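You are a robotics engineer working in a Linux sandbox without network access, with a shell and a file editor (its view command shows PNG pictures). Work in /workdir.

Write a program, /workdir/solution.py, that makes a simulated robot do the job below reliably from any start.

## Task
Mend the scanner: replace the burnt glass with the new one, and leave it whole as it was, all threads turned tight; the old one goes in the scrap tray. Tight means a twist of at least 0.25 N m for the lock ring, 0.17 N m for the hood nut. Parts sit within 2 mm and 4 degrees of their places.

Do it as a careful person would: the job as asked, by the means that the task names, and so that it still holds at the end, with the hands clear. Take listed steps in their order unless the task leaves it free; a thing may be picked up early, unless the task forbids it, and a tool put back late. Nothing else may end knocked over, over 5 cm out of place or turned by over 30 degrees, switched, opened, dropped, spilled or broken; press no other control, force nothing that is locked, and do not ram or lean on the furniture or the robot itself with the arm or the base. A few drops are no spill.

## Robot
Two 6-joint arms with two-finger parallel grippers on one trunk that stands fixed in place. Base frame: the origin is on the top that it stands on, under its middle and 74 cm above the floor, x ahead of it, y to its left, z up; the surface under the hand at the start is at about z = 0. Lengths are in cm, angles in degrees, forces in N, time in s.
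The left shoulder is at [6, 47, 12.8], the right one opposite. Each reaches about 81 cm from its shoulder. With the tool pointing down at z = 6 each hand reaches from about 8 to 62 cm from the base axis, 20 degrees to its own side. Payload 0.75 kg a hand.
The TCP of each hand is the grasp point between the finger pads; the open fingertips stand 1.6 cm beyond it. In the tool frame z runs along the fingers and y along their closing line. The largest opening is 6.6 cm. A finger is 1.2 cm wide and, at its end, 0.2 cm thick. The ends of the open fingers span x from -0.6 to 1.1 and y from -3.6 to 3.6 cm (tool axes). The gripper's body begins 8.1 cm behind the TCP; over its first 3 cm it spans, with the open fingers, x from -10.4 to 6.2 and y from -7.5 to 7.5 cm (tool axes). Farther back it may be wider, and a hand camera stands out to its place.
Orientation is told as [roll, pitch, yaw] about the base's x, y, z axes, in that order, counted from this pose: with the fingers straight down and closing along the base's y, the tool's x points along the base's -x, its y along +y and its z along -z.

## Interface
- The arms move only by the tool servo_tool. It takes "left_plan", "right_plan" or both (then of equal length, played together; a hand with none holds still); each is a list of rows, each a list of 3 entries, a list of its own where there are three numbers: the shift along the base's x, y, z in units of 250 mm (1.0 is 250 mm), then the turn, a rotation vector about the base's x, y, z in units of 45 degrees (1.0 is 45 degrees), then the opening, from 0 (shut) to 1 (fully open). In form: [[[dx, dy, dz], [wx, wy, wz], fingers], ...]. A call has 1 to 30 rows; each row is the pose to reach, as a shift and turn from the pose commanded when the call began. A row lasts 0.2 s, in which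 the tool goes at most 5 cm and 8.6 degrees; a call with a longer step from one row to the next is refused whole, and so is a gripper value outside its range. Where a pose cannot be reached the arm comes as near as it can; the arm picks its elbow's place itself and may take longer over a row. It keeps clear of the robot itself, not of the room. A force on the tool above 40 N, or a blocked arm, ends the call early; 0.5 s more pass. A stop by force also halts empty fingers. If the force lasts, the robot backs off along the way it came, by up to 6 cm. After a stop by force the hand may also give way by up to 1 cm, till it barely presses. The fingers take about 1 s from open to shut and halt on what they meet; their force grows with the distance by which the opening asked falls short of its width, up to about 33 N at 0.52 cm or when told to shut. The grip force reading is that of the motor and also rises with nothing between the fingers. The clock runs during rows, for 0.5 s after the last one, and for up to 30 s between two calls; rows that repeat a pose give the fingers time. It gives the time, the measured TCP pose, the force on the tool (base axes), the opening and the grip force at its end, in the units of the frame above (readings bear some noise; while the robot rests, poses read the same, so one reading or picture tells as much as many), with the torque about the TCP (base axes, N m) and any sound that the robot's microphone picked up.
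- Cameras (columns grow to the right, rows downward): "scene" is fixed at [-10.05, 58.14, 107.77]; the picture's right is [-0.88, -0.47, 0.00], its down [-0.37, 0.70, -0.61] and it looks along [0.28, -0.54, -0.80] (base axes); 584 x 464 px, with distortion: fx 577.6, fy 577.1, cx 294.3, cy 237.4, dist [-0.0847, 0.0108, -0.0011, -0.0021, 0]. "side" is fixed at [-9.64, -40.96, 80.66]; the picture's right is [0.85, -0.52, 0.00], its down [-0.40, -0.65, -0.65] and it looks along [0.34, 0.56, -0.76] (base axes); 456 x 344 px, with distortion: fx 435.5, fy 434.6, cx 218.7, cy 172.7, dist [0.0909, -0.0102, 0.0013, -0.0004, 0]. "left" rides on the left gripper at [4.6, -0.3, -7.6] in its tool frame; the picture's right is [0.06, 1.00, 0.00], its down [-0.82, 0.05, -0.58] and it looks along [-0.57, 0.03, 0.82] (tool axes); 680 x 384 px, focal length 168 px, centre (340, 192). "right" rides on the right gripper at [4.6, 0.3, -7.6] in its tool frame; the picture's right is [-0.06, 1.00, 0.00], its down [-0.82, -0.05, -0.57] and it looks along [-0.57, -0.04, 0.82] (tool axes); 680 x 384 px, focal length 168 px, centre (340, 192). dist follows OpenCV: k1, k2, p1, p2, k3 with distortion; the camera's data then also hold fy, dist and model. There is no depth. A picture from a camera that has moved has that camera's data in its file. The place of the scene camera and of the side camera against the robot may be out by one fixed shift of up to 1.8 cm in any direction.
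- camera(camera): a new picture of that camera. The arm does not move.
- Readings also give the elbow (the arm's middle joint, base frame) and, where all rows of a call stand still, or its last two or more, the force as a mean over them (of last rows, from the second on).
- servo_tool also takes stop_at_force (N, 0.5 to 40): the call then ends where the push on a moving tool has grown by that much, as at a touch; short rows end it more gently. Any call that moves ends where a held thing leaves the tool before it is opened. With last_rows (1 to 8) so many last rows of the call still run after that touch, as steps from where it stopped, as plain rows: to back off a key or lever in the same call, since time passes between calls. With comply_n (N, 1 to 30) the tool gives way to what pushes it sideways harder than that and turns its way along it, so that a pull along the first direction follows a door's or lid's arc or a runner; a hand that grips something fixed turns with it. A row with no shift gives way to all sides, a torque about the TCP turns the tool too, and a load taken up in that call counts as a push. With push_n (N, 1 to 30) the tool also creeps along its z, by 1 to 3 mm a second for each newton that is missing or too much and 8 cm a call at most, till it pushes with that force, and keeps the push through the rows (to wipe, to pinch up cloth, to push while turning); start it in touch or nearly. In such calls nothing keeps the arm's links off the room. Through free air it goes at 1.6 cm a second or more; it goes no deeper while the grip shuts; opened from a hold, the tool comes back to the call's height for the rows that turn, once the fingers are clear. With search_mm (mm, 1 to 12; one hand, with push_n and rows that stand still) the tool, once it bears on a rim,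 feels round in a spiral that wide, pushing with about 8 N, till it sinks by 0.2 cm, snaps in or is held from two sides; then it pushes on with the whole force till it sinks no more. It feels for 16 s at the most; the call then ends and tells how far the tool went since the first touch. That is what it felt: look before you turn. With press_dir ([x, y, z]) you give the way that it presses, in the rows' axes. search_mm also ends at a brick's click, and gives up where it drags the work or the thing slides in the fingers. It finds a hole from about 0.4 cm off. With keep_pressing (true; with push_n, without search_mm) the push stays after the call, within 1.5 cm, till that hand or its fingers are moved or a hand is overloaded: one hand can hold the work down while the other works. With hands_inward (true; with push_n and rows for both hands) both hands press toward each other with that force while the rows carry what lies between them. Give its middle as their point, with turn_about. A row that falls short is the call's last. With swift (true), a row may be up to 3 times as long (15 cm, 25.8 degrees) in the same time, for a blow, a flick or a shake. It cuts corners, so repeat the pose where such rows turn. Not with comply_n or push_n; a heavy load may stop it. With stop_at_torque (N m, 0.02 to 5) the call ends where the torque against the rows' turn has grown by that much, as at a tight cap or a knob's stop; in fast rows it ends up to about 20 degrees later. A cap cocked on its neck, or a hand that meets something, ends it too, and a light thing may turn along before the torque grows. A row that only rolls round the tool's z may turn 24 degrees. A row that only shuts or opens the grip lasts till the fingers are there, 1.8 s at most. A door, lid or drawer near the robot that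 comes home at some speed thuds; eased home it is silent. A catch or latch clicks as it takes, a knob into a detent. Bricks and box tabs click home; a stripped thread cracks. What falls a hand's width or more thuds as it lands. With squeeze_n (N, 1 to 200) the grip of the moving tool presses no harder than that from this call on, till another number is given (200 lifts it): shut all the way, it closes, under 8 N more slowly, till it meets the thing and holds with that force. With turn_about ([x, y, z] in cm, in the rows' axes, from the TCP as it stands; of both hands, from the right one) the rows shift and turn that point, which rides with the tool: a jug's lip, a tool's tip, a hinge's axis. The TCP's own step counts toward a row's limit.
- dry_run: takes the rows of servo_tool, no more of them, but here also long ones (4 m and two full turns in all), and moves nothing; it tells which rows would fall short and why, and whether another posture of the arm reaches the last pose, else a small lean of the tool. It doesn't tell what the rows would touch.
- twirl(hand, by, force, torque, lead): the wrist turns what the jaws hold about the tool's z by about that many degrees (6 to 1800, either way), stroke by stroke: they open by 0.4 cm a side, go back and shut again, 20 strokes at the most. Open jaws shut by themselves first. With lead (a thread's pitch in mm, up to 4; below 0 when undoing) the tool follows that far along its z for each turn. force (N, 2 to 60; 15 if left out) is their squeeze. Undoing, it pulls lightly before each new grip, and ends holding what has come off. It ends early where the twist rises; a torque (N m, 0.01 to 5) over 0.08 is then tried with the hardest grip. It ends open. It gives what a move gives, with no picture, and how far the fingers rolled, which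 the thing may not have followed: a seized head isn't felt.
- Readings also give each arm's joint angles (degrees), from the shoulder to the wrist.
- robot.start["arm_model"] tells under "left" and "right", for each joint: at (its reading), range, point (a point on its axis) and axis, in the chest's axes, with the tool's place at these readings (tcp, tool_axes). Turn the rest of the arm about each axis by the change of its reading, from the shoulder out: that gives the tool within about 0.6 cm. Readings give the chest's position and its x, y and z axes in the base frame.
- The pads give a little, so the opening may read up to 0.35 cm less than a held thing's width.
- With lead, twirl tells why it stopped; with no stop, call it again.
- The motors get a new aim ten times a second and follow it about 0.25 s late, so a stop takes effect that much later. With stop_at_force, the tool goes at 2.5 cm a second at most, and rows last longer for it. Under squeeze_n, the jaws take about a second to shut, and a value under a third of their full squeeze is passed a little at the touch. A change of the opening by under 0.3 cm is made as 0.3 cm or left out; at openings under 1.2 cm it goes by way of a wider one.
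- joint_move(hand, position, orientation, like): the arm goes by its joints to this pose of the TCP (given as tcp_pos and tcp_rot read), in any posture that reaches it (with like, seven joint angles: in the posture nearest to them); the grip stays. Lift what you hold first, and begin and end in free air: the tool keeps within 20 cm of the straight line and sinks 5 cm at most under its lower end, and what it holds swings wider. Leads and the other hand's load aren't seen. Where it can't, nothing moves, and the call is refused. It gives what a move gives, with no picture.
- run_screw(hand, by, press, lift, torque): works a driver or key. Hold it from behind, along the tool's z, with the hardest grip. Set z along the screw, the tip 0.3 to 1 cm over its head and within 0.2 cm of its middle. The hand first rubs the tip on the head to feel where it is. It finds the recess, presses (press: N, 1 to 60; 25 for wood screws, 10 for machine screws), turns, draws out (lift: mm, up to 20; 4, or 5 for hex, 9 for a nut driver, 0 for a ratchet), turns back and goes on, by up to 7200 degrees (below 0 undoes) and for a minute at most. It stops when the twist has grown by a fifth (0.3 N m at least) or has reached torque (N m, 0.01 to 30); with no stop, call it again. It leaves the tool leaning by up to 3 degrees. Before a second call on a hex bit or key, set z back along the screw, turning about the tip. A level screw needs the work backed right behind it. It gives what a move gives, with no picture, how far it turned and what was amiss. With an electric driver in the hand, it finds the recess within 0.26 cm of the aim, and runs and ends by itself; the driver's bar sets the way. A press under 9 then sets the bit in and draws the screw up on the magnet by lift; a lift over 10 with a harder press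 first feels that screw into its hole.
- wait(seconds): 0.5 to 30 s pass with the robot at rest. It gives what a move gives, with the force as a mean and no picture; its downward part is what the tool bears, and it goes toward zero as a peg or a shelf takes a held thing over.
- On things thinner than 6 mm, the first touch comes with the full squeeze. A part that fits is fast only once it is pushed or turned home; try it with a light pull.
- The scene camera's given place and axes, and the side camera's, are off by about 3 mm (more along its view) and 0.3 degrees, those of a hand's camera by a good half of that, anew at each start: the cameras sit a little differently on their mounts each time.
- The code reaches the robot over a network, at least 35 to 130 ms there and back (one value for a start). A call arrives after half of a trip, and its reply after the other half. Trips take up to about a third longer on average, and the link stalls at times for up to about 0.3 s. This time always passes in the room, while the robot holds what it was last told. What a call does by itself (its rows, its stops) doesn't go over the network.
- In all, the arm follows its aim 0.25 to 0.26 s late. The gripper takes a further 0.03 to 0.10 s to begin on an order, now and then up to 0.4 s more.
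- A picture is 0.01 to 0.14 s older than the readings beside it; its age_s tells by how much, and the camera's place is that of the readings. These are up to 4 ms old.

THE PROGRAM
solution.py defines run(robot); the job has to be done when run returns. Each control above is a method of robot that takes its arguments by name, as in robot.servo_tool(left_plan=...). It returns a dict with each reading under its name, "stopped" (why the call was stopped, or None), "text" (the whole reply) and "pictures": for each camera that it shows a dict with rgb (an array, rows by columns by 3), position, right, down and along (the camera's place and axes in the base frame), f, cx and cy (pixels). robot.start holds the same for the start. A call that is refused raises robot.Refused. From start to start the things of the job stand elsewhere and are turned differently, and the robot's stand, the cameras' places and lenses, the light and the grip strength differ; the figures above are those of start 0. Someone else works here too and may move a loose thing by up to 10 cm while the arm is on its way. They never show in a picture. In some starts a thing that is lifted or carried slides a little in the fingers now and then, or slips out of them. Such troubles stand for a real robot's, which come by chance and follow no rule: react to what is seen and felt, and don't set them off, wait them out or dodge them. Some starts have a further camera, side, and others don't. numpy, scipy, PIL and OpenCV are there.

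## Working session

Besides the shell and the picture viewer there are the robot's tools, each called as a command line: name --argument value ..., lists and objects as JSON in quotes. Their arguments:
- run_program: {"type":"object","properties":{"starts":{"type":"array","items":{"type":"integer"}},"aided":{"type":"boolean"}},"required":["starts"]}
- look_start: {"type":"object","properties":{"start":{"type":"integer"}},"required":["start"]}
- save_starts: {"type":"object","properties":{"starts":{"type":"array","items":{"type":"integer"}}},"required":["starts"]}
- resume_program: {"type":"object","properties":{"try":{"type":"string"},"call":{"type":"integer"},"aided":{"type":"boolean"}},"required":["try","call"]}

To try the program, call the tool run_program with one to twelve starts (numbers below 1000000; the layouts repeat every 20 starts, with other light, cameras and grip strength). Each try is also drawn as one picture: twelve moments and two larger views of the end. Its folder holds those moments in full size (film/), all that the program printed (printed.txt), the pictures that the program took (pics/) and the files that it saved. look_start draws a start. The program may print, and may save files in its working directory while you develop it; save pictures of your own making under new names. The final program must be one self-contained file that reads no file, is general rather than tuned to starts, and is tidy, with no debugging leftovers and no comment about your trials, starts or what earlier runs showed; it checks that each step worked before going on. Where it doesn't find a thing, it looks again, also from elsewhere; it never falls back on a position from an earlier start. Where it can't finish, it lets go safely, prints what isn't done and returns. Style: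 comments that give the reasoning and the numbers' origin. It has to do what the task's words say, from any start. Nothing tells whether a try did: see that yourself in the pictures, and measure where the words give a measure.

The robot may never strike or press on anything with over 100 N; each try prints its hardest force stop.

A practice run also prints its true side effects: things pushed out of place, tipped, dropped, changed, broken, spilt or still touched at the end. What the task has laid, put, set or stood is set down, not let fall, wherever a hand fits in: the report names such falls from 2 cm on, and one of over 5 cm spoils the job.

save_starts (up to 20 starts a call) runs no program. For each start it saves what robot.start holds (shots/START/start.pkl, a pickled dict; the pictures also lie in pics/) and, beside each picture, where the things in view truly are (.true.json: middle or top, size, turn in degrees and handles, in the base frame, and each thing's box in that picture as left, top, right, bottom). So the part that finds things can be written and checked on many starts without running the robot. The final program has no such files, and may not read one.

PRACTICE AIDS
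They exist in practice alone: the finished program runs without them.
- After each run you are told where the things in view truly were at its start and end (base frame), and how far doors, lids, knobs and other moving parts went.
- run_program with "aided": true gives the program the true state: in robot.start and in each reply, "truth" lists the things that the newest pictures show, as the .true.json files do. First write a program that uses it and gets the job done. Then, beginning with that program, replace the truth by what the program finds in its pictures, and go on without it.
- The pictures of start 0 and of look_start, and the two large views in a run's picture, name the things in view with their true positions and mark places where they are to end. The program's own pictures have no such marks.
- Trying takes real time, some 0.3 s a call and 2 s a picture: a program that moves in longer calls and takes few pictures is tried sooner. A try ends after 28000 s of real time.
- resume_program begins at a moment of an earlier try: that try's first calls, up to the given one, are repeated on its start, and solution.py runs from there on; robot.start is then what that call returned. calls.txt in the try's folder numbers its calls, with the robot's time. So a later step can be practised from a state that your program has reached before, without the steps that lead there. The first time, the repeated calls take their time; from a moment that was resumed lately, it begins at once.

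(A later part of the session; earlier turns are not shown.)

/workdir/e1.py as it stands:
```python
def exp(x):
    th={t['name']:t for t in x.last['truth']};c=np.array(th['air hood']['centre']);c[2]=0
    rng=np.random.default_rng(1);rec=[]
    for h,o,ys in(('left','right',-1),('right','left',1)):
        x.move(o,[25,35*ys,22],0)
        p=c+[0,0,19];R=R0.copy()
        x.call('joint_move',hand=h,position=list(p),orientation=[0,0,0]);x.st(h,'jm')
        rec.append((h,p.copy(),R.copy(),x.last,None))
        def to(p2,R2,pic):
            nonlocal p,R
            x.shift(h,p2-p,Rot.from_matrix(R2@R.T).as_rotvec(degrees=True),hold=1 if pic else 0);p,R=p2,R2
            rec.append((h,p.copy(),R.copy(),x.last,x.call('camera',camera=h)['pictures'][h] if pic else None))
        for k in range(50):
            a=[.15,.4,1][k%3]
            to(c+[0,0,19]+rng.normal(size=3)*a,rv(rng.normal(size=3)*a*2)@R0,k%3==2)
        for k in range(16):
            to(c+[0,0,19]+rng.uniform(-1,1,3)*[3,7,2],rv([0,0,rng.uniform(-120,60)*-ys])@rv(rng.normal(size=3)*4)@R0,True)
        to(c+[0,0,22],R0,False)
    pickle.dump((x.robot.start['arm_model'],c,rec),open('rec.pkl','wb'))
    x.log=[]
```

```bash
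cd /workdir; cat src/f_room.py src/h_job.py
```

```text
GRID = 0.25
TABLE = np.stack(np.meshgrid(np.arange(-12, 72, GRID), np.arange(-52, 52, GRID), indexing="ij"), -1)


def plane(view, colour, z):
    """A colour's map over the table, were it all at one height."""
    return sample(colour, view.project(np.dstack([TABLE, np.full(TABLE.shape[:2], z)])), outside=0)[..., 0]


def match(view, probes, yaws=(0,), z=0.0, near=None, where=True):
    """Score, foot and axes of the pose at which a pattern of coloured points fits a view best.

    A probe is a colour, a weight (below 0 where that colour must not be) and points."""
    rows, columns = TABLE.shape[:2]
    score, pad = np.zeros((len(yaws), rows, columns), np.float32), int(30 / GRID)
    for colour, weight, points in probes:
        seen = paint(view.rgb, colour) * (view.hidden == 0)
        for height in set(points[:, 2]):
            level = np.pad(plane(view, seen, z + height), pad) * np.float32(weight / len(points))
            for layer, yaw in zip(score, yaws):
                for i, j, _ in np.round(points[points[:, 2] == height] @ spin(yaw).T / GRID).astype(int) + pad:
                    layer += level[i:i + rows, j:j + columns]
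    far = 0.0 if near is None else 0.015 * np.linalg.norm(TABLE - near[:2], axis=2)
    score = np.where(where, score, -1.0)
    k, i, j = np.unravel_index((score - far).argmax(), score.shape)
    return float(score[k, i, j]), np.r_[TABLE[i, j], z], spin(yaws[k])


def border(x, y, z):
    return hull_rim(box(x, y, z), 1.5)


def on_leaflet(across, up):
    """Points in the plane of the leaflet's face, whose top is 26.5 high and leans back by 14.7."""
    return np.array([[z * 14.7 / 26.5, y, max(z, 0.0)] for y in across for z in up])


def probes_for(shape):
    """A part's colour on its top and not round it; the hood's flange tells its heading."""
    inside, outside = circle([0, 0, shape.height], (shape.bore + shape.radius) / 2), circle([0, 0, shape.height], shape.radius + 0.8)
    if shape is HOOD:
        inside, outside = np.vstack([inside, FLANGE[1][::3] * [0.85, 0.97, 1]]), FLANGE[0][::3] * [1.3, 1.12, 1]
    return [(shape.colour, 1.0, inside), (shape.colour, -1.0, outside)]


SCANNER_PROBES = [("brass", 0.5, np.vstack([circle([0, y, 9.4], 0.75, 8) for y in (-STUD_Y, STUD_Y)])),
                  ("black", 0.5, border(PLATE_X - 0.5, PLATE_Y - 0.5, PLATE_Z)),
                  ("black", -0.5, border(PLATE_X + 1.0, PLATE_Y + 1.0, PLATE_Z))]
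TRAY_PROBES = [("red", 1.0, np.vstack([border(6.1, 4.6, 2.6), border(3.5, 2.0, 0.4)])), ("red", -1.0, border(7.6, 6.1, 2.6))]
ALONG, RUNGS = np.arange(-20, 21, 4), np.arange(0.7, 26, 5)
LEAFLET_PROBES = [("paper", 1.0, np.vstack([on_leaflet(ALONG, RUNGS), on_leaflet(ALONG, [0.7]), on_leaflet([-20.3, 20.3], RUNGS)])),
                  ("paper", -0.7, np.vstack([on_leaflet(ALONG, [-1.5, 27.5]), on_leaflet([-22, 22], RUNGS)])),
                  ("table", 0.3, on_leaflet(ALONG, [-2.0]))]


def column(*rings):
    """A convex body from rings (x, y, z, radius)."""
    return np.vstack([circle(ring[:3], ring[3], 12) for ring in rings])


class Thing:
    """Something in the room: convex bodies in its own frame, and its pose (None until it is found)."""

    def __init__(self, name, bodies, probes=None, yaws=(0,), sure=0.75, foot=None):
        self.name, self.bodies = name, bodies
        self.probes, self.yaws, self.sure = probes, yaws, sure   # how to look for it, and the score of a good match
        self.planes = [np.unique(ConvexHull(body[::1 + len(body) // 40]).equations.round(3), axis=0) for body in bodies]
        self.foot, self.axes, self.lost = foot, np.eye(3), foot is None

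    def solids(self):
        return [body @ self.axes.T + self.foot for body in self.bodies]

    def distance(self, points):
        """No more than the distance of each point from the thing."""
        local = (points - self.foot) @ self.axes
        return np.min([(local @ planes[:, :3].T + planes[:, 3]).max(-1) for planes in self.planes], 0)


class Part(Thing):
    """A part of the scanner, and how it is handled."""

    def __init__(self, name, shape, seat, gates, grip, opening, squeeze, tight=None, twist=0.0, mounted=True):
        super().__init__(name, shape.bodies, probes_for(shape), range(-90, 90, 6) if shape is HOOD else (0,), 0.55)
        self.shape = shape
        self.seat = np.array(seat, float)     # where its foot comes to rest (on a thread: its start), in the scanner's frame
        self.gates = gates                    # the heights of what it has to pass on the way there
        self.grip, self.opening, self.squeeze = grip, opening, squeeze   # the TCP's height over its foot, and the fingers
        self.tight, self.twist = tight, twist                            # a thread's end and the torque asked for
        self.mounted, self.lost = mounted, not mounted
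        self.place = self.seat * [1, 1, 0] + (tight or seat[2]) * UP     # its foot while it is mounted
        self.dropped = False
        self.grasp = None                     # the tool's axes in its frame, if it is not round


class Room:
    """What stands on the table, and where there is room."""

    def __init__(self, robot, survey):
        self.robot, self.survey = robot, survey
        self.scanner = Thing("scanner", [np.vstack([box(4.6, 10.4, 0), box(4.6, 8.8, PLATE_Z)]), column((0, 0, 6, 2.3), (0, 0, 7.8, 2.3))]
                             + [column((0, y, 6, 0.3), (0, y, 7.5, 0.3)) for y in (-STUD_Y, STUD_Y)], SCANNER_PROBES, range(-90, 90, 5))
        self.tray = Thing("scrap tray", [np.vstack([box(6.5, 5.0, 0), box(6.5, 5.0, 2.6)])], TRAY_PROBES, range(-90, 90, 6))
        self.leaflet = Thing("leaflet", [np.vstack([on_leaflet([-21, 21], [0, 26.5]), box(9.7, 21, 0) + [9.7, 0, 0]])],
                             LEAFLET_PROBES, range(-44, 45, 2))
        # The robot's own mast leans back from its foot; each arm stands on a plate.
        bodies = [column((0, 0, 0, 5), (0, 0, 10, 5)), column((-1, 0, 10, 2.5), (-10, 0, 45, 2.5))]
        for side in ("left", "right"):
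            x, y, _ = robot.start["arm_model"][side]["point"][1]
            bodies += [column((x, y, 0, 11.5), (x, y, 2, 11.5)), column((x, y, 0, 7), (x, y, 16, 6))]
        self.body = Thing("robot", bodies, foot=np.zeros(3))
        # The scanner stands 40 cm from the wall behind it and 65 cm from the one to its right.
        self.walls = Thing("walls", [np.vstack([box(20, 150, z) + [60, 0, 0] for z in (-20, 150)]),
                                     np.vstack([box(150, 20, z) - [0, 85, 0] for z in (-20, 150)])])
        self.parts = []
        self.green = np.zeros(TABLE.shape[:2], bool)

    def things(self, *but):
        """All whose place is known.  What is mounted follows the survey."""
        if self.scanner.foot is not None:
            self.scanner.foot, self.scanner.axes = self.survey.place([0, 0, 0]), self.survey.axes
            self.walls.foot = self.scanner.foot
            for part in self.parts:
                if part.mounted:
                    part.foot, part.axes = self.survey.place(part.place), self.survey.axes
        return [thing for thing in (self.scanner, self.tray, self.leaflet, self.body, self.walls, *self.parts)
                if thing.foot is not None and thing not in but]

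    def clearance(self, points, *but):
        """The least distance of each set of points from all things."""
        return np.min([thing.distance(points).min(-1) for thing in self.things(*but)], 0)

    def assembly(self):
        return [self.scanner] + [part for part in self.parts if part.mounted]

    def on_scanner(self):
        """All solids that stand on the scanner's top."""
        return [solid for thing in self.things() if self.over_scanner(thing.foot) for solid in thing.solids() if solid[:, 2].min() > 1]

    def over_scanner(self, point, margin=0.0):
        return bool((np.abs((point - self.survey.place([0, 0, 0])) @ self.survey.axes)[:2] - margin < [PLATE_X, PLATE_Y]).all())

    def on_seat(self, part):
        return length((part.foot - self.survey.place(part.seat))[:2]) < 0.4

    def fixed_views(self):
        for camera in ("scene", "side"):
            if camera in self.robot.start["pictures"]:
                yield View(self.robot.camera(camera=camera)["pictures"][camera])

    def note_table(self, view):
        self.green |= plane(view, paint(view.rgb, "table"), 0.0) > 0.5

    def spot(self, thing, view):
        """Score, foot and axes of a thing's best match in a view, away from all else that is known."""
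        hidden = view.hidden
        view.hidden = np.zeros_like(hidden)
        for other in self.things(thing, self.body, self.walls) if thing not in (self.scanner, self.leaflet) else ():
            for solid in other.solids():
                view.cover(view.hidden, solid)
        view.hidden = cv2.dilate(view.hidden, np.ones((9, 9), np.uint8)) | hidden
        found = match(view, thing.probes, thing.yaws, near=thing.foot)
        view.hidden = hidden.copy()
        if thing in self.parts and thing.dropped:
            for other in self.parts:
                for solid in other.solids() if other is not thing and other.foot is not None and other.shape.colour == thing.shape.colour and other.mounted != (other.shape is GLASS) else ():
                    view.cover(view.hidden, solid)
            off = np.abs((TABLE - self.survey.state[:2]) @ self.survey.axes[:2, :2])
            seat = np.linalg.norm(TABLE - self.survey.place(thing.seat)[:2], axis=2) < 1.5
            for z, where in ((PLATE_Z, (off < [PLATE_X, PLATE_Y]).all(2) & ~seat), (thing.seat[2], seat)):
                found = max(found, match(view, thing.probes, thing.yaws, z, where=where), key=lambda found: found[0])
        view.hidden = hidden
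        return found

    def accept(self, thing, foot, axes):
        if thing is self.scanner:
            self.survey.state[:3] = *foot[:2], yaw_of(axes)
        elif thing.foot is not None:          # all things look the same half a turn on
            axes = spin(yaw_of(thing.axes) + wrap(yaw_of(axes) - yaw_of(thing.axes), 180))
        thing.foot, thing.axes, thing.lost = foot, axes, False

    def in_tray(self, foot):
        return bool((np.abs((foot - self.tray.foot) @ self.tray.axes) < [5.2, 3.7, 1.2]).all())

    def free_places(self, part):
        """Feet of the places where the table was seen bare under and round a part."""
        bare = cv2.distanceTransform(self.green.astype(np.uint8), cv2.DIST_L2, 3) * GRID
        feet = TABLE[::6, ::6][bare[::6, ::6] > min(part.shape.reach, 4.0) + 1.0]
        return np.c_[feet, np.zeros(len(feet))]


class Job:
    """The steps of the leaflet, each tried again when it does not work out."""

    TRIES = 5

    def __init__(self, robot):
        self.robot, self.survey = robot, Survey()
        self.room = Room(robot, self.survey)
        self.hands = [Hand(robot, side, self.room) for side in ("left", "right")]
        # Heights are the scanner's own.  Each grip keeps the fingertips just above what
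        # the part sits in, and each opening leaves 0.7 cm or more on either side.
        self.nuts = [Part("hood nut", NUT, (0, y, 7.2), [7.5], 3.3, 3.8, 200, tight=6.6, twist=0.17) for y in (STUD_Y, -STUD_Y)]
        self.hood = Part("hood", HOOD, (0, 0, 6.2), [9.6, 7.5], 6.9, 6.0, 200)
        self.ring = Part("lock ring", RING, (0, 0, 7.35), [9.3, 7.8], 2.8, FULL_OPEN, 200, tight=7.1, twist=0.25)
        self.seal = Part("seal ring", SEAL, (0, 0, 8.3), [8.8], 1.85, 5.6, 10)
        self.burnt = Part("burnt glass", GLASS, (0, 0, 7.3), [7.8], 2.3, 5.2, 15)
        self.new = Part("new glass", GLASS, (0, 0, 7.3), [7.8], 2.3, 5.2, 15, mounted=False)
        self.room.parts = [*self.nuts, self.hood, self.ring, self.seal, self.burnt, self.new]

    # Looking about

    def views(self, near=None):
        """Pictures from ever more places: above the last known one, the fixed cameras, then all round."""
        if near is not None:
            hand = min(self.hands, key=lambda hand: length(hand.chain.shoulder - near))
            pose = np.r_[near[:2] + 0.15 * (hand.chain.shoulder - near)[:2], 18.0], facing(hand.bearing(near))
            if hand.stance([pose], 0.0, FULL_OPEN, least=2.0):
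                self.use(hand).travel(*pose)
                yield hand.see()
        for hand in self.hands:
            hand.rest()
        yield from self.room.fixed_views()
        for turn, radius, height in ((45, 30, 31), (75, 30, 31), (10, 28, 31), (60, 38, 22), (30, 30, 20), (90, 30, 20)):
            for hand in self.hands:
                pose = hand.lookout(turn, radius, height)
                if height > 30 or not self.room.leaflet.lost and hand.stance([pose], 0.0, FULL_OPEN, least=3.0):
                    self.use(hand).travel(*pose)
                    yield hand.see()

    def find(self, *things):
        """Look for those of some things that are lost, until each has matched well."""
        best = {thing: (0.0,) for thing in things if thing.lost}
        if not best:
            return
        for view in self.views(next(iter(best)).foot):
            self.room.note_table(view)
            for thing in [thing for thing in best if thing.lost]:
                found = self.room.spot(thing, view)
                best[thing] = max(best[thing], found, key=lambda found: found[0])
                if found[0] > thing.sure:
                    self.room.accept(thing, *found[1:])
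            if not any(thing.lost for thing in best):
                return
        for thing in [thing for thing in best if thing.lost]:
            if best[thing][0] < 0.7 * thing.sure:
                raise Trouble(f"the {thing.name} is nowhere to be seen")
            self.room.accept(thing, *best[thing][1:])

    def prepare(self):
        room = self.room
        for hand in self.hands:
            hand.look()
            if hand.pose()[0][2] < 30:        # back from the leaflet, and above it
                here = hand.pose()[0]
                hand.move(*hand.lookout(abs(hand.bearing(here)), min(length((here - hand.chain.shoulder)[:2]), 32.0)))
        self.find(room.scanner, room.leaflet, room.tray, self.new)
        for hand in self.hands:
            hand.rest()
        for view in room.fixed_views():
            room.note_table(view)

    # Handling

    def use(self, hand):
        """Clear the way for a hand."""
        for other in self.hands:
            if other is not hand:
                other.rest()
        return hand

    def hand_for(self, part, *poses):
        """The nearer hand that can hold a part at all of some poses, or None."""
        for hand in sorted(self.hands, key=lambda hand: length(hand.chain.shoulder - poses[-1][0]) - (hand.side == "left")):
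            if all(hand.grasp(part, *pose) for pose in poses):
                return hand
        return None

    def ready(self, hand, part):
        if hand is None:
            raise Trouble(f"neither hand can get at the {part.name}")
        if not self.use(hand).surveyed:
            hand.take_bearings()
        return hand

    def fetch(self, part, *goal):
        """Take a part with a hand that also reaches a goal, passing it on by the table where need be."""
        self.find(part)
        self.room.things()
        hand = self.hand_for(part, (part.foot, part.axes), *goal)
        if hand is None and goal:
            hand, first = self.hand_for(part, *goal), self.ready(self.hand_for(part, (part.foot, part.axes)), part)
            if hand is not None:
                first.pick(part)
                first.park(hand)
        self.ready(hand, part).pick(part)
        return hand

    def take_off(self, part):
        self.find(part)
        if part.mounted or self.room.over_scanner(part.foot):
            self.fetch(part).park()

    def discard(self, part):
        tray = self.room.tray
        self.find(tray, part)
        self.room.things()
        if not self.room.in_tray(part.foot):
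            self.fetch(part, (tray.foot + 0.4 * UP, np.eye(3))).discard()
        if not self.room.in_tray(part.foot):
            raise Trouble(f"the {part.name} is not in the tray")

    def put_on(self, part):
        seat = self.survey.place(part.seat), self.survey.axes
        if part.mounted:
            hand = self.ready(self.hand_for(part, seat), part)
            hand.approach(part)
        else:
            hand = self.fetch(part, seat)
            hand.insert()
            if part.tight:
                hand.start_thread()
        if part.tight:
            return hand.tighten(part)
        hand.let_go()
        off = (part.foot - self.survey.place(part.seat)) / [0.17, 0.17, 0.3]
        if length(off[:2]) > 1 or abs(off[2]) > 1 or tilt_of(part.axes) > 4:
            raise Trouble(f"the {part.name} does not sit right")
        part.mounted = True

    def recover(self):
        """Get both hands empty and clear, setting down what they hold."""
        for hand in self.hands:
            hand.recover()

    def attempt(self, step, *parts):
        for left in reversed(range(self.TRIES)):
            try:
                return step(*parts)
            except (Trouble, self.robot.Refused) as trouble:
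                print(f"{trouble}{'; trying again' * bool(left)}")
                self.recover()
        raise Trouble("gave up")

    def steps(self):
        outer = [*self.nuts, self.hood, self.ring, self.seal]
        return ([("find the scanner, the tray and the new glass", self.prepare)]
                + [(f"take off the {part.name}", self.take_off, part) for part in outer]
                + [("put the burnt glass in the tray", self.discard, self.burnt)]
                + [(f"put on the {part.name}", self.put_on, part) for part in [self.new, *outer[::-1]]])


def mend(robot):
    job = Job(robot)
    steps = job.steps()
    try:
        while steps:
            job.attempt(*steps[0][1:])
            steps.pop(0)
        for hand in job.hands:
            hand.rest()
    except (Trouble, robot.Refused) as trouble:
        print(f"Stopped ({trouble}).  Not done: " + "; ".join(step[0] for step in steps))
```

```bash
cd /workdir; cat src/g_hand.py
```

```text
PITCH = 0.1                                   # both threads rise by a millimetre a turn


def gripper(opening):
    """Points on the outside of the gripper, in the tool frame: fingers, their rail, the camera and the wrist."""
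    fingers = [[x, side * (opening / 2 + out), z] for side in (-1, 1) for x in (-1.0, 1.2)
               for out, z in ((0.2, TIP), (1.0, 0.0), (1.9, -2.0), (3.2, -4.0))]
    rail = [[x, y, z] for x in (-3, 4) for y in (-7.5, -3.5, 0, 3.5, 7.5) for z in (-6, -11)]
    camera = [[x, y, z] for x in (6.2, -8, -12) for y in (-2.5, 2.5) for z in (-8, -14)]
    return np.vstack([fingers, rail, camera, circle([0, 0, -21], 5, 8)])


class Hand(Arm):
    """An arm that finds its way between things, and takes, puts and screws parts."""

    def __init__(self, robot, side, room):
        super().__init__(robot, side, room.survey)
        self.room = room
        self.held = None                      # the part in the fingers,
        self.tip = self.hold = None           # and its foot and axes in the tool frame
        self.surveyed = False
        self.edges = 0                        # how many edges of the scanner the last picture showed

    # Seeing

    def see(self, margin=0.0):
        """A picture.  It corrects the pose of the load in the fingers, and of the hand over the scanner."""
        view = self.look()
        tcp, axes = self.pose()
        if self.held:
            shape = self.held.shape
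            self.check_width(self.held)
            # The pads fix the load but for sliding between them and tipping about their closing line.
            spread = [0.5, 0.1, 0.3, 1.0, 1.5 if shape is NUT else 4.0, 3.0 if shape is HOOD else 0.01]
            foot, turned, found = shape.fit(view, tcp + axes @ self.tip, axes @ self.hold, spread, axes, 15)
            if found > 0.3:
                self.tip, self.hold = axes.T @ (foot - tcp), axes.T @ turned
            for body in shape.bodies:
                view.cover(view.hidden, (body @ self.hold.T + self.tip) @ axes.T + tcp)
        self.edges = 0
        if self.surveyed and self.room.over_scanner(tcp, margin):
            self.edges = self.survey.update(view, self, self.room.on_scanner())
        return view

    def check_width(self, part):
        # The pads give by up to 0.35 cm.
        if not -0.5 < self.width - 2 * part.shape.radius < 0.3:
            raise Trouble(f"the fingers do not hold the {part.name}")

    def foot(self):
        tcp, axes = self.pose()
        return tcp + axes @ self.tip

    # Getting about

    def outline(self, poses, opening):
        """Points on the gripper and its load at some poses."""
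        points = gripper(max(opening, self.width * bool(self.held)))
        if self.held:
            points = np.vstack([points, self.held.shape.points[::5] @ self.hold.T + self.tip])
        return np.array([points @ axes.T + tcp for tcp, axes in poses])

    def elbow_clear(self, tcp, axes):
        """A folded arm leans back, towards the wall.  Its elbow stands out by 3 cm."""
        if self.polar(tcp)[1] > 32 or self.room.walls.foot is None:
            return True
        q = self.joints_for(tcp, axes)
        return q is not None and self.room.walls.distance(self.chain.elbow(q)) > 5.5

    def within_reach(self, tcp, axes):
        """A pose, drawn in or out as far as the arm's length and its elbow ask."""
        outward = spin(self.bearing(tcp))[:, 0]
        for _ in range(12):
            if self.polar(tcp)[1] > 35 and not self.reaches(tcp, axes):
                tcp = tcp - outward
            elif not self.elbow_clear(tcp, axes):
                tcp = tcp + outward
            else:
                break
        return tcp, axes

    def travel(self, tcp, axes, opening=None):
        """Go to a pose in free air: directly, over things, or by way of the room near the shoulder."""
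        start, end, ways = self.pose(), (tcp, axes), []
        wide = max(self.opening, opening or 0.0)
        for level, pull in product((0, 8, 12, 16, 20, 30), (0.0, 0.25, 0.5)):
            stops = [self.within_reach(np.r_[at[:2], level], turned) if level > at[2] else (at, turned) for at, turned in (start, end)]
            if pull:
                half = self.line(*stops, 1.0)
                at, turned = half[len(half) // 2]
                stops.insert(1, self.within_reach(self.unpolar(*self.polar(at) * [1, 1 - pull, 1]), turned))
            if any(self.joints_for(*stop) is None for stop in stops):
                continue
            legs = [(a, b) for a, b in zip([start] + stops, stops + [end]) if length(a[0] - b[0]) + length(a[1] - b[1]) > 1e-6]
            poses = [start] + [pose for leg in legs for pose in self.line(*leg, 3.0)]
            free = self.room.clearance(self.outline(poses, wide))
            run = np.r_[0, np.cumsum([length(b[0] - a[0]) for a, b in zip(poses, poses[1:])])]
            # The ends may lie close to things; from there on the gap has to grow to 2.5 cm.
            lack = np.max(np.minimum(2.5, np.minimum(free[0] + 0.3 * run, free[-1] + 0.3 * (run[-1] - run))) - free)
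            blocked = free.min() < min(0.5, free[0], free[-1]) or not all(self.elbow_clear(*pose) for pose in poses[3::2])
            ways.append((lack + 0.01 * run[-1] + 100 * blocked, poses[1:], blocked))
            if lack < 0.05 and not blocked:
                break
        _, poses, blocked = min(ways, key=lambda way: way[0])
        if blocked:
            raise Trouble(f"the {self.side} hand finds no free way")
        if poses:
            self.trace(poses, opening)

    def lookout(self, turn, radius=28.0, height=31.0):
        """A pose in front of the shoulder, turned towards the table's middle; by default above the leaflet."""
        heading = turn if self.side == "right" else -turn
        return self.unpolar(heading, radius, height), facing(heading)

    def rest(self):
        if length(self.pose()[0] - self.lookout(10)[0]) > 3:
            self.travel(*self.lookout(10))

    def stance(self, options, lift, opening, *but, least=0.5):
        """Of some poses, the one with the most room that the arm reaches, also higher up by `lift`; or None."""
        free = self.room.clearance(self.outline(options, opening), *but)
        merit = [min(gap, 2.5) - abs(self.roll_for(*pose)) / 200 - tilt_of(-pose[1]) / 10 for gap, pose in zip(free, options)]
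        for k in np.argsort(merit)[::-1]:
            tcp, axes = options[k]
            if (free[k] > least and self.reaches(tcp, axes) and self.reaches(tcp + lift * UP, axes)
                    and self.elbow_clear(tcp + lift * UP, axes) and self.allowed(tcp, axes)):
                return tcp, axes
        return None

    def allowed(self, tcp, axes):
        """Near its own stand, the robot has the last word on whether the hand may be there."""
        if length((tcp - self.chain.shoulder)[:2]) > 25 and length(tcp[:2]) > 18:
            return True
        above, there = (self.joints_for(tcp + height * UP, axes) for height in (12, 0))
        if above is None:
            return False
        path = [*np.linspace(self.command, above, 9)[1:], there]
        return "robot's body" not in self.robot.dry_run(**self.rows(path, [FULL_OPEN] * 9))["text"]

    def headings(self, part):
        """Over the scanner, the camera sees the most of its edges along a diagonal, from the outside."""
        return [self.survey.state[2] + yaw for yaw in (-135, -45, 45, 135) if yaw * part.seat[1] <= 0]

    def take_bearings(self):
        """Find the errors of this arm's joints from two good pictures of the scanner."""
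        middle, good = self.survey.place([0, 0, 0]), 0
        end = min(self.survey.place([[0, -STUD_Y, 0], [0, STUD_Y, 0]]), key=lambda end: length(end - self.chain.shoulder))
        inward = np.degrees(np.arctan2(*(middle - end)[1::-1]))
        for share, height, turn in ((0.7, 18, 45), (0.7, 17, -45), (1.0, 17, 0), (0.5, 19, 70), (0.5, 19, -70), (1.1, 20, 20)):
            self.travel(*self.within_reach(middle + share * (end - middle) + height * UP, facing(inward + turn)))
            if self.surveyed:
                self.see(margin=10.0)
            else:
                view = self.look()
                score, foot, axes = match(view, SCANNER_PROBES[1:], self.survey.state[2] + np.arange(-12, 13, 2), near=middle)
                self.edges = self.survey.update(view, self, self.room.on_scanner(), (foot, axes)) if score > 0.15 else 0
            self.surveyed |= self.edges >= 3
            good += self.edges >= 3
            if good == 2:
                return
        self.surveyed = False
        raise Trouble(f"the {self.side} camera does not make out the scanner")

    # Taking

    def grasp(self, part, foot, turned):
        """The best pose to take a part that stands at a pose, or None."""
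        if not self.room.over_scanner(foot):
            turns, lift = [facing(yaw) for yaw in range(0, 360, 15)], 6.0
            near = [part] + [self.room.tray] * self.room.in_tray(foot)
        else:
            # Leaning about the fingers' closing line makes the arm longer, but is no way to turn a thread.
            leans = [0] if part.tight else [0, -10, 10]
            turns = [facing(yaw) @ rot([0, lean, 0]) for yaw in self.headings(part) for lean in leans]
            lift, near = max(part.gates[0] + 1.0 - foot[2], 2.8), [part, *self.room.assembly()]
        if part.grasp is not None:
            turns = [turned @ part.grasp]
        return self.stance([(foot + part.grip * UP, axes) for axes in turns], lift, part.opening, *near)

    def behold(self, part, view, spread, search):
        """Correct a loose part's pose from a view."""
        tilt = 0.5 if part.foot[2] < 1 else 2.0
        foot, turned, found = part.shape.fit(view, part.foot, part.axes, [spread, spread, 0.2, tilt, tilt, 4.0 * (part.shape is HOOD) + 0.01], search=search)
        if found < 0.45:
            part.lost = True
            raise Trouble(f"the {part.name} is not where it was")
        part.foot, part.axes = foot, turned

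    def approach(self, part):
        """Bring the open fingers round a part."""
        self.room.things()
        pose = self.grasp(part, part.foot, part.axes)
        if pose is None:
            raise Trouble(f"the {self.side} hand cannot get at the {part.name}")
        clear = part.shape.height + TIP       # the TCP's height over its foot with the fingertips level with its top
        self.travel(part.foot + (clear + (1.5 if self.room.over_scanner(part.foot) else 4.0)) * UP, pose[1], part.opening)
        view, axes = self.see(), pose[1]
        if part.mounted:
            self.room.things()
            shown = part.shape.shift_in(view, paint(view.rgb, part.shape.colour), part.foot, part.axes, 8)[1]
            if shown < 0.25:
                raise Trouble(f"the {part.name} does not show on the scanner")
        else:
            self.behold(part, view, 2.0, 45)
            axes = axes if part.grasp is None else spin(yaw_of(part.axes)) @ part.grasp
            self.move(part.foot + (clear + 0.8) * UP, axes, speed=1.5)
            self.settle(part.foot + (clear + 0.8) * UP, axes, within=0.15)
            self.behold(part, self.see(), 0.5, 12)
        self.move(part.foot + part.grip * UP, axes, speed=1.0)
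        self.settle(part.foot + part.grip * UP, axes, height=0.15)

    def pick(self, part):
        """Take a part, undoing its thread if it is on one, and lift it clear."""
        self.approach(part)
        if part.tight and self.room.on_seat(part):
            self.unscrew(part)
        else:
            self.grip(0.0, squeeze_n=part.squeeze)
        self.check_width(part)
        tcp, axes = self.pose()
        if part.shape is HOOD and part.mounted:
            part.grasp = part.axes.T @ axes   # it has to go back the way it came
        self.held, self.tip, self.hold = part, axes.T @ (part.foot - tcp) * [1, 0, 1], axes.T @ part.axes
        lift = max(part.gates[0] + 1.0 - part.foot[2], 1.5) if self.room.over_scanner(part.foot) else 2.5
        part.mounted, part.foot = False, None
        self.move(tcp + lift * UP, axes, speed=0.8, free=False)
        self.see()

    # Putting

    def upright(self, yaw):
        """The tool axes at a heading that hold the load upright."""
        axes = facing(yaw)
        up = axes @ self.hold[:, 2]
        turn = np.cross(up, UP)
        return rot(turn / (length(turn) + 1e-9) * np.degrees(np.arctan2(length(turn), up[2]))) @ axes

    def carry(self, foot, turns, lift, *but, least=0.5):
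        """The best of some tool axes, and the TCP, to hold the load with its foot at a place; or None."""
        return self.stance([(foot - axes @ self.tip, axes) for axes in turns], lift, self.held.opening, *but, least=least)

    def lower(self, foot, axes):
        """Lower the load in small steps, until its foot is at a place or it rests on something (then True)."""
        aim = np.r_[foot[:2], self.foot()[2]]
        while (before := self.foot()[2]) > foot[2] + 0.15:
            aim[2] -= 0.3
            self.trace([(aim - axes @ self.tip, axes)], free=False)
            now = self.foot()
            # The arm is a spring of some 25 N a centimetre, so this is a push of about 10 N.
            if now[2] - aim[2] > 0.38 and before - now[2] < 0.13:
                return True
            aim[:2] += np.clip(0.5 * (foot - now)[:2], -0.1, 0.1)
        return False

    def let_go(self):
        """Open, rise clear of the part, and look at it."""
        part, (tcp, axes) = self.held, self.pose()
        part.foot, part.axes, self.held = self.foot(), spin(yaw_of(axes @ self.hold)), None
        self.withdraw(part)
        self.behold(part, self.see(), 0.4, 12)

    def withdraw(self, part):
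        self.grip(part.opening)
        tcp, axes = self.pose()
        self.move(tcp + (part.shape.height + TIP - part.grip + 1.2) * UP, axes, speed=1.0)

    def set_down(self, foot, axes):
        self.move(foot + 0.9 * UP - axes @ self.tip, axes, speed=1.5)
        if not self.lower(foot - 1.2 * UP, axes):
            raise Trouble(f"nothing bears the {self.held.name}")
        self.let_go()

    def park(self, partner=None):
        """Set the load down on the nearest free spot of the table, if need be one that the other hand reaches."""
        part, turns = self.held, [self.upright(yaw) for yaw in range(0, 360, 15)]
        feet = self.room.free_places(part)
        away = np.array([np.linalg.norm((feet - hand.chain.shoulder)[:, :2], axis=1) for hand in (self, partner or self)])
        # A short way is best, but an arm that is nearly stretched or folded moves poorly, and behind the mast it is cramped.
        cost = (np.linalg.norm(feet - self.survey.place(part.seat), axis=1)
                + 2 * np.maximum(np.abs(away - 36) - 12, 0).sum(0) + 2 * np.maximum(-feet[:, 0], 0))
        feet = feet[[k for k in np.argsort(cost) if 19 < away[:, k].min() and away[:, k].max() < 58]]
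        gaps = self.room.clearance(feet[:, None] + UP) - part.shape.radius
        for least in (3.5, 2.5, 1.5):
            for foot in feet[gaps > least]:
                pose = self.carry(foot, turns, 4.0, least=least)
                if pose and (partner is None or partner.grasp(part, foot, np.eye(3))):
                    self.travel(pose[0] + 3.0 * UP, pose[1])
                    self.see()
                    return self.set_down(foot, self.upright(yaw_of(pose[1])))
        raise Trouble(f"there is no room for the {part.name}")

    def discard(self):
        """Lay the load on the middle of the tray's floor, 0.4 above the table."""
        tray, turns = self.room.tray, [self.upright(yaw) for yaw in range(0, 360, 15)]
        for _ in range(4):
            pose = self.carry(tray.foot + 0.4 * UP, turns, 7.0, tray)
            if pose is None:
                raise Trouble(f"the {self.side} hand cannot get at the tray")
            self.travel(pose[0] + 7.0 * UP, pose[1])
            score, foot, axes = self.room.spot(tray, self.see())
            tray.lost = score < 0.35
            if tray.lost:
                break
            moved, tray.foot, tray.axes = length(foot - tray.foot), foot, axes
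            if moved < 1.2:
                return self.set_down(foot + 0.4 * UP, self.upright(yaw_of(pose[1])))
        raise Trouble("the tray is not where it was")

    def crooked(self):
        """Whether the load would wobble as the wrist rolls."""
        return length(self.tip[:2]) > 0.2 or tilt_of(-self.hold) > 3.5

    def insert(self):
        """Put the load on its seat, and keep hold of it."""
        part = self.held

        def axes_at(yaw):
            if part.shape is HOOD:
                return self.survey.axes @ self.hold.T
            return facing(yaw) if part.tight else self.upright(yaw)

        def over(height):
            return self.survey.place([*part.seat[:2], height])

        lift = part.gates[0] + 1.2 - part.seat[2]
        pose = self.carry(over(part.seat[2]), [axes_at(yaw) for yaw in self.headings(part)], lift, *self.room.assembly())
        if pose is None:
            raise Trouble(f"the {self.side} hand cannot bring the {part.name} to its seat")
        yaw = yaw_of(pose[1])
        self.travel(pose[0] + lift * UP, pose[1])
        self.see()
        if part.tight and self.crooked():
            raise Trouble(f"the {part.name} sits askew in the fingers")
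        self.move(over(part.gates[0] + 0.45) - axes_at(yaw) @ self.tip, axes_at(yaw), speed=0.8)
        for gate in part.gates:
            if self.lower(over(gate + 0.45), axes_at(yaw)):
                break
            self.see()
            self.settle(over(gate + 0.45), axes_at(yaw), self.tip, height=0.2)
        else:
            self.lower(over(part.seat[2] - 0.8), axes_at(yaw))
        for radius in (0.3, 0.45, 0.6, None):
            self.see()
            if self.foot()[2] < part.seat[2] + (0.2 if part.tight else 0.28):
                return
            if radius is None:
                raise Trouble(f"the {part.name} does not go onto its seat")
            # It stands on a rim: rub it round in a circle, of which friction swallows some 0.2 cm.
            middle, axes = over(self.foot()[2] - 0.35), axes_at(yaw)
            self.trace([(middle + min(1, k / 3, (16 - k) / 3) * spin(35 * k) @ [radius, 0, 0] - axes @ self.tip, axes)
                        for k in range(1, 17)], free=False)
            self.lower(over(part.seat[2] - 0.8), axes)

    # Threads

    def regrip(self, part, roll):
        """Let go of a part on its thread, roll back, and take it again with the wrist on its axis."""
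        if self.opening != part.opening:
            self.grip(part.opening)
        self.stroke(roll - self.roll)
        self.settle(self.survey.place(part.place) + part.grip * UP, facing(yaw_of(self.pose()[1])), within=0.08, height=0.2)
        self.grip(0.0, squeeze_n=part.squeeze)
        self.check_width(part)

    def turn(self, part, angle, **options):
        """Turn a part along its thread.  Tells whether a stop ended that."""
        roll = self.roll
        stopped = self.stroke(angle, PITCH * angle / 360, **options)
        part.place[2] = np.clip(part.place[2] + PITCH * (self.roll - roll) / 360, part.tight, part.seat[2])
        return stopped

    def comes_off(self):
        """Try the part with a light pull, of about 10 N."""
        height = self.pose()[0][2]
        self.follow([self.q + self.rise(0.4)], free=False)
        return self.pose()[0][2] > height + 0.17

    def unscrew(self, part):
        """Undo a part stroke by stroke, and end holding it."""
        for _ in range(14):                   # twice what the longer thread takes
            self.regrip(part, -self.ROLL)
            self.turn(part, 2 * self.ROLL)
            if self.comes_off():
                part.foot = self.pose()[0] - part.grip * UP
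                return
        raise Trouble(f"the {part.name} does not come off")

    def start_thread(self):
        """Turn the load, which is pressed on its seat, until the thread holds it."""
        part = self.held
        part.place[2] = part.seat[2]
        self.turn(part, -self.ROLL - self.roll, pace=15.0)
        if self.comes_off():
            raise Trouble(f"the thread of the {part.name} does not take")
        part.mounted, self.held = True, None

    def twist(self, part):
        """The torque about a part's axis, in N m."""
        return self.torque[2] + np.cross(self.pose()[0] - self.survey.place(part.place), self.force)[2] / 100

    def tighten(self, part):
        """Run a part down its thread and turn it tight."""
        goal = 1.4 * part.twist + 0.1         # the wrist's own friction adds up to 0.1 N m to the reading
        snug = False
        for _ in range(14):
            self.regrip(part, self.ROLL)
            if not snug:
                snug = self.turn(part, -2 * self.ROLL + 30, pace=12.0, stop_at_torque=0.1)
            while snug and self.twist(part) < goal and self.roll > -self.ROLL - 5:
                self.turn(part, -4.0 if self.twist(part) > 0.15 else -12.0)
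            if self.twist(part) >= goal:
                return self.withdraw(part)
        raise Trouble(f"the {part.name} does not get tight")

    # After a mishap

    def recover(self):
        """Get empty and clear, setting down what is still held."""
        part, (tcp, axes) = self.held, self.pose()
        if part and abs(self.width - 2 * part.shape.radius) < 0.5:
            if self.room.over_scanner(tcp) or self.foot()[2] < 2:
                height = part.gates[0] + 1.0 if self.room.over_scanner(tcp) else 3.0
                self.move(tcp + max(height - self.foot()[2], 0) * UP, axes, speed=0.8, free=False)
            self.see()
            return self.park()
        if part:
            part.foot, part.lost, part.dropped, self.held = self.foot() * [1, 1, 0], True, True, None
        if self.opening < 1:
            self.grip(min(self.width + 1.5, FULL_OPEN))
        if tcp[2] < 16:
            self.move(tcp + min(4.0, 16 - tcp[2]) * UP, axes, speed=1.0)
```

```bash
cd /workdir; cat src/dev.py src/e1.py; cat ctx.sh tmp/lib.py tmp/mock.py; ls runs | tail -30; nproc; free -g
```

```text
import pickle, time, copy, traceback
np.set_printoptions(suppress=True,linewidth=250,precision=2)
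NAMES={'hood':'air hood'}
class Rec:
    """development recorder"""
    def __init__(s,robot):
        s._r=robot;s.start=robot.start;s.Refused=robot.Refused;s.n=0;s.log=[];s.truth=robot.start.get('truth');s.f=open('log.txt','w');s.t=robot.start.get('t',0);s.t0=time.time();s.depth=0
    def say(s,*a):
        print(s.n,' '*s.depth,*[np.round(x,2) if isinstance(x,(np.ndarray,float)) else x for x in a],file=s.f,flush=True)
    def __getattr__(s,name):
        if name.startswith('__'): raise AttributeError(name)
        def f(**k):
            r=getattr(s._r,name)(**k);s.n+=1
            if name=='camera': s.truth=r.get('truth')
            if 't' in r: s.t=r['t']
            ex=[l for l in r['text'].split('\n') if not l.startswith(('left','right','chest','t:','taken','every row'))]
            if ex or 'short' in r['text']: s.say('!!',name,ex or r['text'])
            s.log.append((name,k,{a:b for a,b in r.items() if a not in('text','pictures','truth')}))
            return r
        return f
    def tr(s,part,near):
        c=[t for t in s.truth or [] if 'centre' in t and t['name']==NAMES.get(part.name,part.name)]
        if not c: return ''
        t=min(c,key=lambda t:length(np.array(t['centre'])-near));return f"TRUE {np.array(t['centre'])} tilt {t['tilt']} yaw {t['yaw']}"
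def keep(R,a,v,tag,**k):
    cv2.imwrite(f'p{R.n:04d}_{tag}.png',v.rgb[...,::-1].astype(np.uint8))
    pickle.dump(dict(hand=a.side,q=a.q,mount=a.mount,width=a.width,state=a.survey.state,cov=a.survey.cov,position=v.position,axes=v.axes,truth=R.truth,chain=a.chain.__dict__,**k),open(f'p{R.n:04d}_{tag}.pkl','wb'))
def hook(cls,name,before=None,after=None):
    f=getattr(cls,name)
    def g(s,*a,**k):
        R=s.robot
        if before: before(R,s,*a,**k)
        R.depth+=1
        try: r=f(s,*a,**k)
        finally: R.depth-=1
        if after: after(R,s,r,*a,**k)
        return r
    setattr(cls,name,g)
def brief(a):
    p,ax=a.pose();return f"{a.side[0]} {p} {Rotation.from_matrix(ax@DOWN).as_euler('xyz',degrees=True).round(1)} F {a.force} T {a.torque[2]} w {a.width}"
def rel(a,p):
    return (p-a.survey.place([0,0,0]))@a.survey.axes
def seen(R,a,r,*_,**k):
    if a.held:
        p,A=a.pose();mid=a.foot()+A@a.hold[:,2]*a.held.shape.height/2
        R.say('see',a.edges,'tip',a.tip,'hold',rotvec(a.hold@spin(-yaw_of(a.hold@DOWN.T@DOWN))@DOWN) if 0 else a.hold[:2,2]*57.3,'mid',mid,'rel',rel(a,mid),R.tr(a.held,mid))
    else: R.say('see',a.edges,brief(a),a.survey.state[:3],a.survey.offsets(a.side))
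    keep(R,a,r,(a.held.name.replace(' ','') if a.held else 'see'),held=a.held and (a.held.name,a.tip,a.hold))
def checkpoint(R,job,k):
    rs=[job,job.room,*job.hands]
    for o in rs: o.robot=None
    class P(pickle.Pickler):
        def persistent_id(s,o): return next((n for n in('NUT','GLASS','SEAL','RING','HOOD') if o is globals()[n]),None)
    def flat(o): return o
    with open(f'ck{R.n+R.base:04d}_{k}.pkl','wb') as f:
        import copyreg
        P(f).dump(dict(survey=job.survey.__dict__,green=job.room.green,things=[{a:b for a,b in t.__dict__.items() if a in('foot','axes','lost','mounted','place','grasp')} for t in (job.room.scanner,job.room.tray,job.room.leaflet,*job.room.parts)],
            hands=[{a:(job.room.parts.index(b) if a=='held' and b else b) for a,b in h.__dict__.items() if a not in('robot','room','survey','chain')} for h in job.hands],chains=[h.chain.__dict__ for h in job.hands],start={a:b for a,b in R.start0.items() if a!='truth'} if k==0 else None))
    for o in rs: o.robot=R
def restore(R,f):
    import glob,os
    d=pickle.load(open(f,'rb'));live=R.start;R.start=R.start0=pickle.load(open(glob.glob(os.path.dirname(f)+'/ck*_0.pkl')[0],'rb'))['start'];job=Job(R);job.survey.__dict__.update(d['survey']);job.room.green=d['green']
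    for t,s in zip((job.room.scanner,job.room.tray,job.room.leaflet,*job.room.parts),d['things']): t.__dict__.update(s)
    for h,s in zip(job.hands,d['hands']):
        h.__dict__.update(s)
        if h.held is not None: h.held=job.room.parts[h.held]
    return job
def hooks():
    tag=lambda n:(lambda R,s,*a,**k:R.say(n,getattr(s,'side','')[:1],*[getattr(x,'name',x) for x in a if not isinstance(x,Hand)],f't={R.t} real={time.time()-R.t0:.0f}'))
    for n in('pick','park','discard','insert','take_bearings','tighten','start_thread','recover','set_down'): hook(Hand,n,tag(n))
    hook(Hand,'see',after=seen)
    def rec(R,job):
        if R.start.get('truth'):
            time.sleep(1.5);R.camera(camera='scene');v=R.camera(camera='scene')['pictures']['scene'];cv2.imwrite(f'p{R.n:04d}_scene.png',v['rgb'][...,::-1])
            R.say('TRUTH',[(t['name'],t['centre'],t['tilt']) for t in R.truth if 'centre' in t])
    hook(Job,'recover',rec)
    hook(Hand,'behold',after=lambda R,a,r,p,*_:R.say('behold',p.foot,round(tilt_of(p.axes),1),round(yaw_of(p.axes),1),'rel',rel(a,p.foot),R.tr(p,p.foot)))
    hook(Hand,'travel',after=lambda R,a,r,*_:R.say('travel',brief(a)))
    hook(Hand,'grip',after=lambda R,a,r,o,**k:R.say('grip',o,brief(a)))
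    hook(Hand,'turn',after=lambda R,a,r,p,ang,**k:R.say('turn',round(ang),r,'roll',a.roll,'tw',a.twist(p),brief(a)))
    hook(Hand,'comes_off',after=lambda R,a,r:R.say('pull',r,brief(a)))
    hook(Hand,'lower',after=lambda R,a,r,*_:R.say('lower',r,a.foot(),'rel',rel(a,a.foot()),a.force))
    def sett(R,a,r,p,ax,tip=np.zeros(3),**k):
        t,A=a.pose();e=t+A@tip-p
        if length(e[:2])>.12 or abs(e[2])>.26: R.say('settle off',e)
    hook(Hand,'settle',after=sett)
    def spot(R,room,r,t,v):
        R.say('spot',t.name,round(r[0],2),r[1],round(yaw_of(r[2])),R.tr(t,r[1]))
    hook(Room,'spot',after=spot)
    fit=Shape.fit
    def fit2(s,*a,**k):
        r=fit(s,*a,**k)
        if r[2]<.6: REC.say('   weak fit',round(r[2],2))
        return r
    Shape.fit=fit2
def play(R,job,first=0,last=99):
    steps=job.steps()[first:last]
    try:
        for k,s in enumerate(steps,first):
            if k==0 or R.log and R.log[-1][0]!='dry_run': checkpoint(R,job,k)
            R.say('=====',k,s[0],f't={R.t} real={time.time()-R.t0:.0f}');job.attempt(*s[1:])
        for h in job.hands: h.rest()
        R.say('DONE',f't={R.t} real={time.time()-R.t0:.0f}')
    except (Trouble,R.Refused) as e: print('STOPPED',e);R.say('STOPPED',e)
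def run(robot):
    global REC,print
    R=REC=Rec(robot);R.base=0;R.start0=R.start;hooks();import builtins
    def print(*a,**k):
        builtins.print(*a,**k)
        if 'file' not in k: R.say('PRINT',*a)
    try: exp(R)
    finally: pickle.dump(R.log,open('log.pkl','wb'))
def exp(R): play(R,Job(R))
# ctx.sh run pattern before after
grep -v "^ \[" runs/$1/log.txt | grep -v "^[0-9]* *!! [a-z_]* \['hardest" | grep -B${3:-4} -A${4:-8} -- "$2" | sed -E 's/ \[[-0-9. ]+\] \[ ?-?[0-9.]+ +-?[0-9.]+ +-?[0-9.]+ +-?[0-9.]+ +-?[0-9.]+ +-?[0-9.]+ *\]$//; s/  +/ /g; s/; the commanded pose is now the measured one//' | cut -c1-${5:-330}
import sys;sys.path.insert(0,'/workdir')
import pickle,numpy as np,cv2,glob
from solution import *
np.set_printoptions(suppress=True,linewidth=200,precision=2)
def load(f):
    f=f if f.startswith('/') else '/workdir/runs/'+f
    f=f[:-4] if f.endswith(('.png','.pkl')) else f
    d=pickle.load(open(f+'.pkl','rb'));rgb=cv2.imread(f+'.png')[...,::-1]
    pic=dict(rgb=rgb,f=168.4,cx=340.,cy=192.)
    v=View(pic,d['position'],d['axes']);v.hidden=finger_mask(pic,d['mount'],d['width']);d['pic']=pic
    return v,d
def ortho(v,c,z,half,res):
    g=np.arange(-half,half,res);X,Y=np.meshgrid(g,-g)
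    P=np.stack([X+c[0],Y+c[1],0*X+z],-1)
    return cv2.remap(v.rgb,v.project(P).astype(np.float32),None,cv2.INTER_CUBIC)
def show(im,gain=1.6): return (255*np.clip(im[...,::-1]/255.*gain,0,1)**.8).astype(np.uint8).copy()
def sheet(ims,cols,out='/workdir/tmp/m.png'):
    h=max(i.shape[0] for i in ims); w=max(i.shape[1] for i in ims);rows=-(-len(ims)//cols)
    W=np.zeros((h*rows,w*cols,3),np.uint8)
    for k,i in enumerate(ims): W[(k//cols)*h:(k//cols)*h+i.shape[0],(k%cols)*w:(k%cols)*w+i.shape[1]]=i
    cv2.imwrite(out,W)
def cyl(c,*rs): return np.vstack([circle([c[0],c[1],z],r) for r,z in rs])
def overlay(v,c,crop=(190,20,490,300),sc=2,solids=()):
    x0,y0,x1,y1=crop;im=cv2.resize(show(v.rgb[y0:y1,x0:x1]),None,fx=sc,fy=sc,interpolation=cv2.INTER_CUBIC)
    C=np.array([[-1,-1,1],[1,-1,1],[1,1,1],[-1,1,1]])*[PLATE_X,PLATE_Y,PLATE_Z]+[c[0],c[1],0]
    P=np.vstack([a+np.linspace(0,1,40)[:,None]*(b-a) for a,b in zip(C,np.roll(C,-1,0))]+[[[c[0],c[1]+y,z] for y in(-7,7) for z in(6.6,7.6)]])
    for p in v.project(P): cv2.circle(im,tuple(np.round(((p-[x0,y0]+.5)*sc-.5)*16).clip(-1e5,1e5).astype(int).tolist()),12,(255,0,255),-1,cv2.LINE_AA,4)
    return im
from lib import *
import solution as S,time,traceback
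T=pickle.load(open('T.pkl','rb'))
class Rob:
    class Refused(Exception): pass
    def __init__(s,k): s.start=pickle.load(open(f'../shots/{k}/start.pkl','rb'));s.rows=0;s.calls=0;s.trace=[];s.notes=[]
    def camera(s,camera): return s.start
    def dry_run(s,**k): return {"text":""}
def send(a,commands,openings=None,**o):
    R=a.robot;R.calls+=1+len(commands)//31;R.rows+=len(commands);p0,A0,_=a.chain.forward(a.command)
    for c in commands:
        p,A,_=a.chain.forward(c);w=rotvec(A@A0.T)
        if length(p-p0)>4.9 or (length(w)>8.5 and length(np.cross(w,A[:,2]))>.2) or length(w)>23.9: R.notes.append(f'step {length(p-p0):.1f} {length(w):.1f}')
        if (c<a.chain.limits[:,0]).any() or (c>a.chain.limits[:,1]).any(): R.notes.append(f'limit {c}')
        p0,A0=p,A;R.trace.append((a.side,p))
        a.load=np.clip(a.load+c-a.command,-a.FRICTION,a.FRICTION);a.command=np.array(c)
    a.q=a.command-a.sag-a.load
    if openings: a.opening=openings[-1]
    a.width=a.opening
S.Arm.send=send
H=S.Hand
H.see=lambda a,**k:setattr(a,'edges',4) or View(a.robot.start['pictures']['scene'])
H.behold=H.check_width=lambda *a:None
S.Shape.shift_in=lambda *a:(0,1)
def lower(a,foot,axes):
    z=max(foot[2],a.held.seat[2] if a.room.over_scanner(foot) else .4*a.room.in_tray(foot*[1,1,0]));a.move(np.r_[foot[:2],z]-axes@a.tip,axes);return z>foot[2]
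H.lower=lower
def uns(a,p): p.place[2]=p.seat[2];a.regrip(p,-160);a.turn(p,320);p.foot=a.pose()[0]-p.grip*UP
H.unscrew=uns
def tig(a,p): p.place[2]=p.tight;a.regrip(p,160);a.turn(p,-200);a.withdraw(p)
H.tighten=tig;H.comes_off=lambda a:False
tb=H.take_bearings
def tb2(a): a.surveyed=True;tb(a)
H.take_bearings=tb2
S.Arm.look=lambda a:None
lg=H.let_go
def lg2(a):
    p=a.held;lg(a);a.robot.notes.append(f'{a.side[0]}:{p.name.split()[0]}({p.foot[0]:.0f},{p.foot[1]:.0f})' if p.foot[2]<2 else f'{a.side[0]}:{p.name.split()[0]}');a.robot.put.append([s for s in p.solids()])
H.let_go=lg2
ims=[]
for k in map(int,sys.argv[1:]) if sys.argv[1:] else range(20):
    R=Rob(k);R.put=[];t=T[k];t0=time.time();J=S.Job(R);room=J.room
    if 'scrap tray' not in t: t['scrap tray']={13:dict(centre=[42,-13.5,0],yaw=0),16:dict(centre=[16.7,-12,0],yaw=-90)}[k]
    def spot(th,v):
        n={'scanner':'air hood'}.get(th.name,th.name);c=np.array([*t[n]['centre'][:2],0.]);A=spin(t[n]['yaw']+(0 if 'tray' in n else 90))
        return 1,c+A@[-9.65*(n=='leaflet'),0,0],A if n!='new glass' else np.eye(3)
    room.spot=spot
    try:
        for s in J.steps(): s[1](*s[2:])
        for h in J.hands: h.rest()
    except Exception as e: R.notes.append('FAIL '+s[0]+' '+repr(e));traceback.print_exc(limit=-3)
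    print(k,R.calls,R.rows,round(time.time()-t0),*R.notes)
    im=np.full((440,360,3),255,np.uint8);px=lambda p:np.round((np.array(p)[...,:2]*[1,-1]+[15,55])*4).astype(np.int32)
    for th in (room.leaflet,room.tray,room.scanner,room.body):
        for s in th.solids(): cv2.polylines(im,[cv2.convexHull(px(s))],True,(0,0,0))
    for so in R.put:
        for s in so: cv2.polylines(im,[cv2.convexHull(px(s))],True,(0,0,255))
    cv2.circle(im,tuple(px(t['new glass']['centre']).tolist()),7,(0,180,200),2)
    for side,c in(('left',(255,150,0)),('right',(0,200,0))): cv2.polylines(im,[px([p for s,p in R.trace if s==side])],False,c)
    cv2.putText(im,str(k),(5,20),0,.7,(0,0,0));ims.append(im)
sheet(ims,5)
005_start0
006_start0
007_start15
007_start4
007_start8
008_start0
009_start0
010_start0
011_start0
012_start0
013_start0
014_start2
015_start2
016_start0
017_start1
017_start2
017_start3
017_start4
018_start10
018_start11
018_start12
018_start13
018_start14
018_start2
018_start3
018_start5
018_start6
018_start7
018_start8
018_start9
2
               total        used        free      shared  buff/cache   available
Mem:               3           0           3           0           0           3
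Swap:              0           0           0
```

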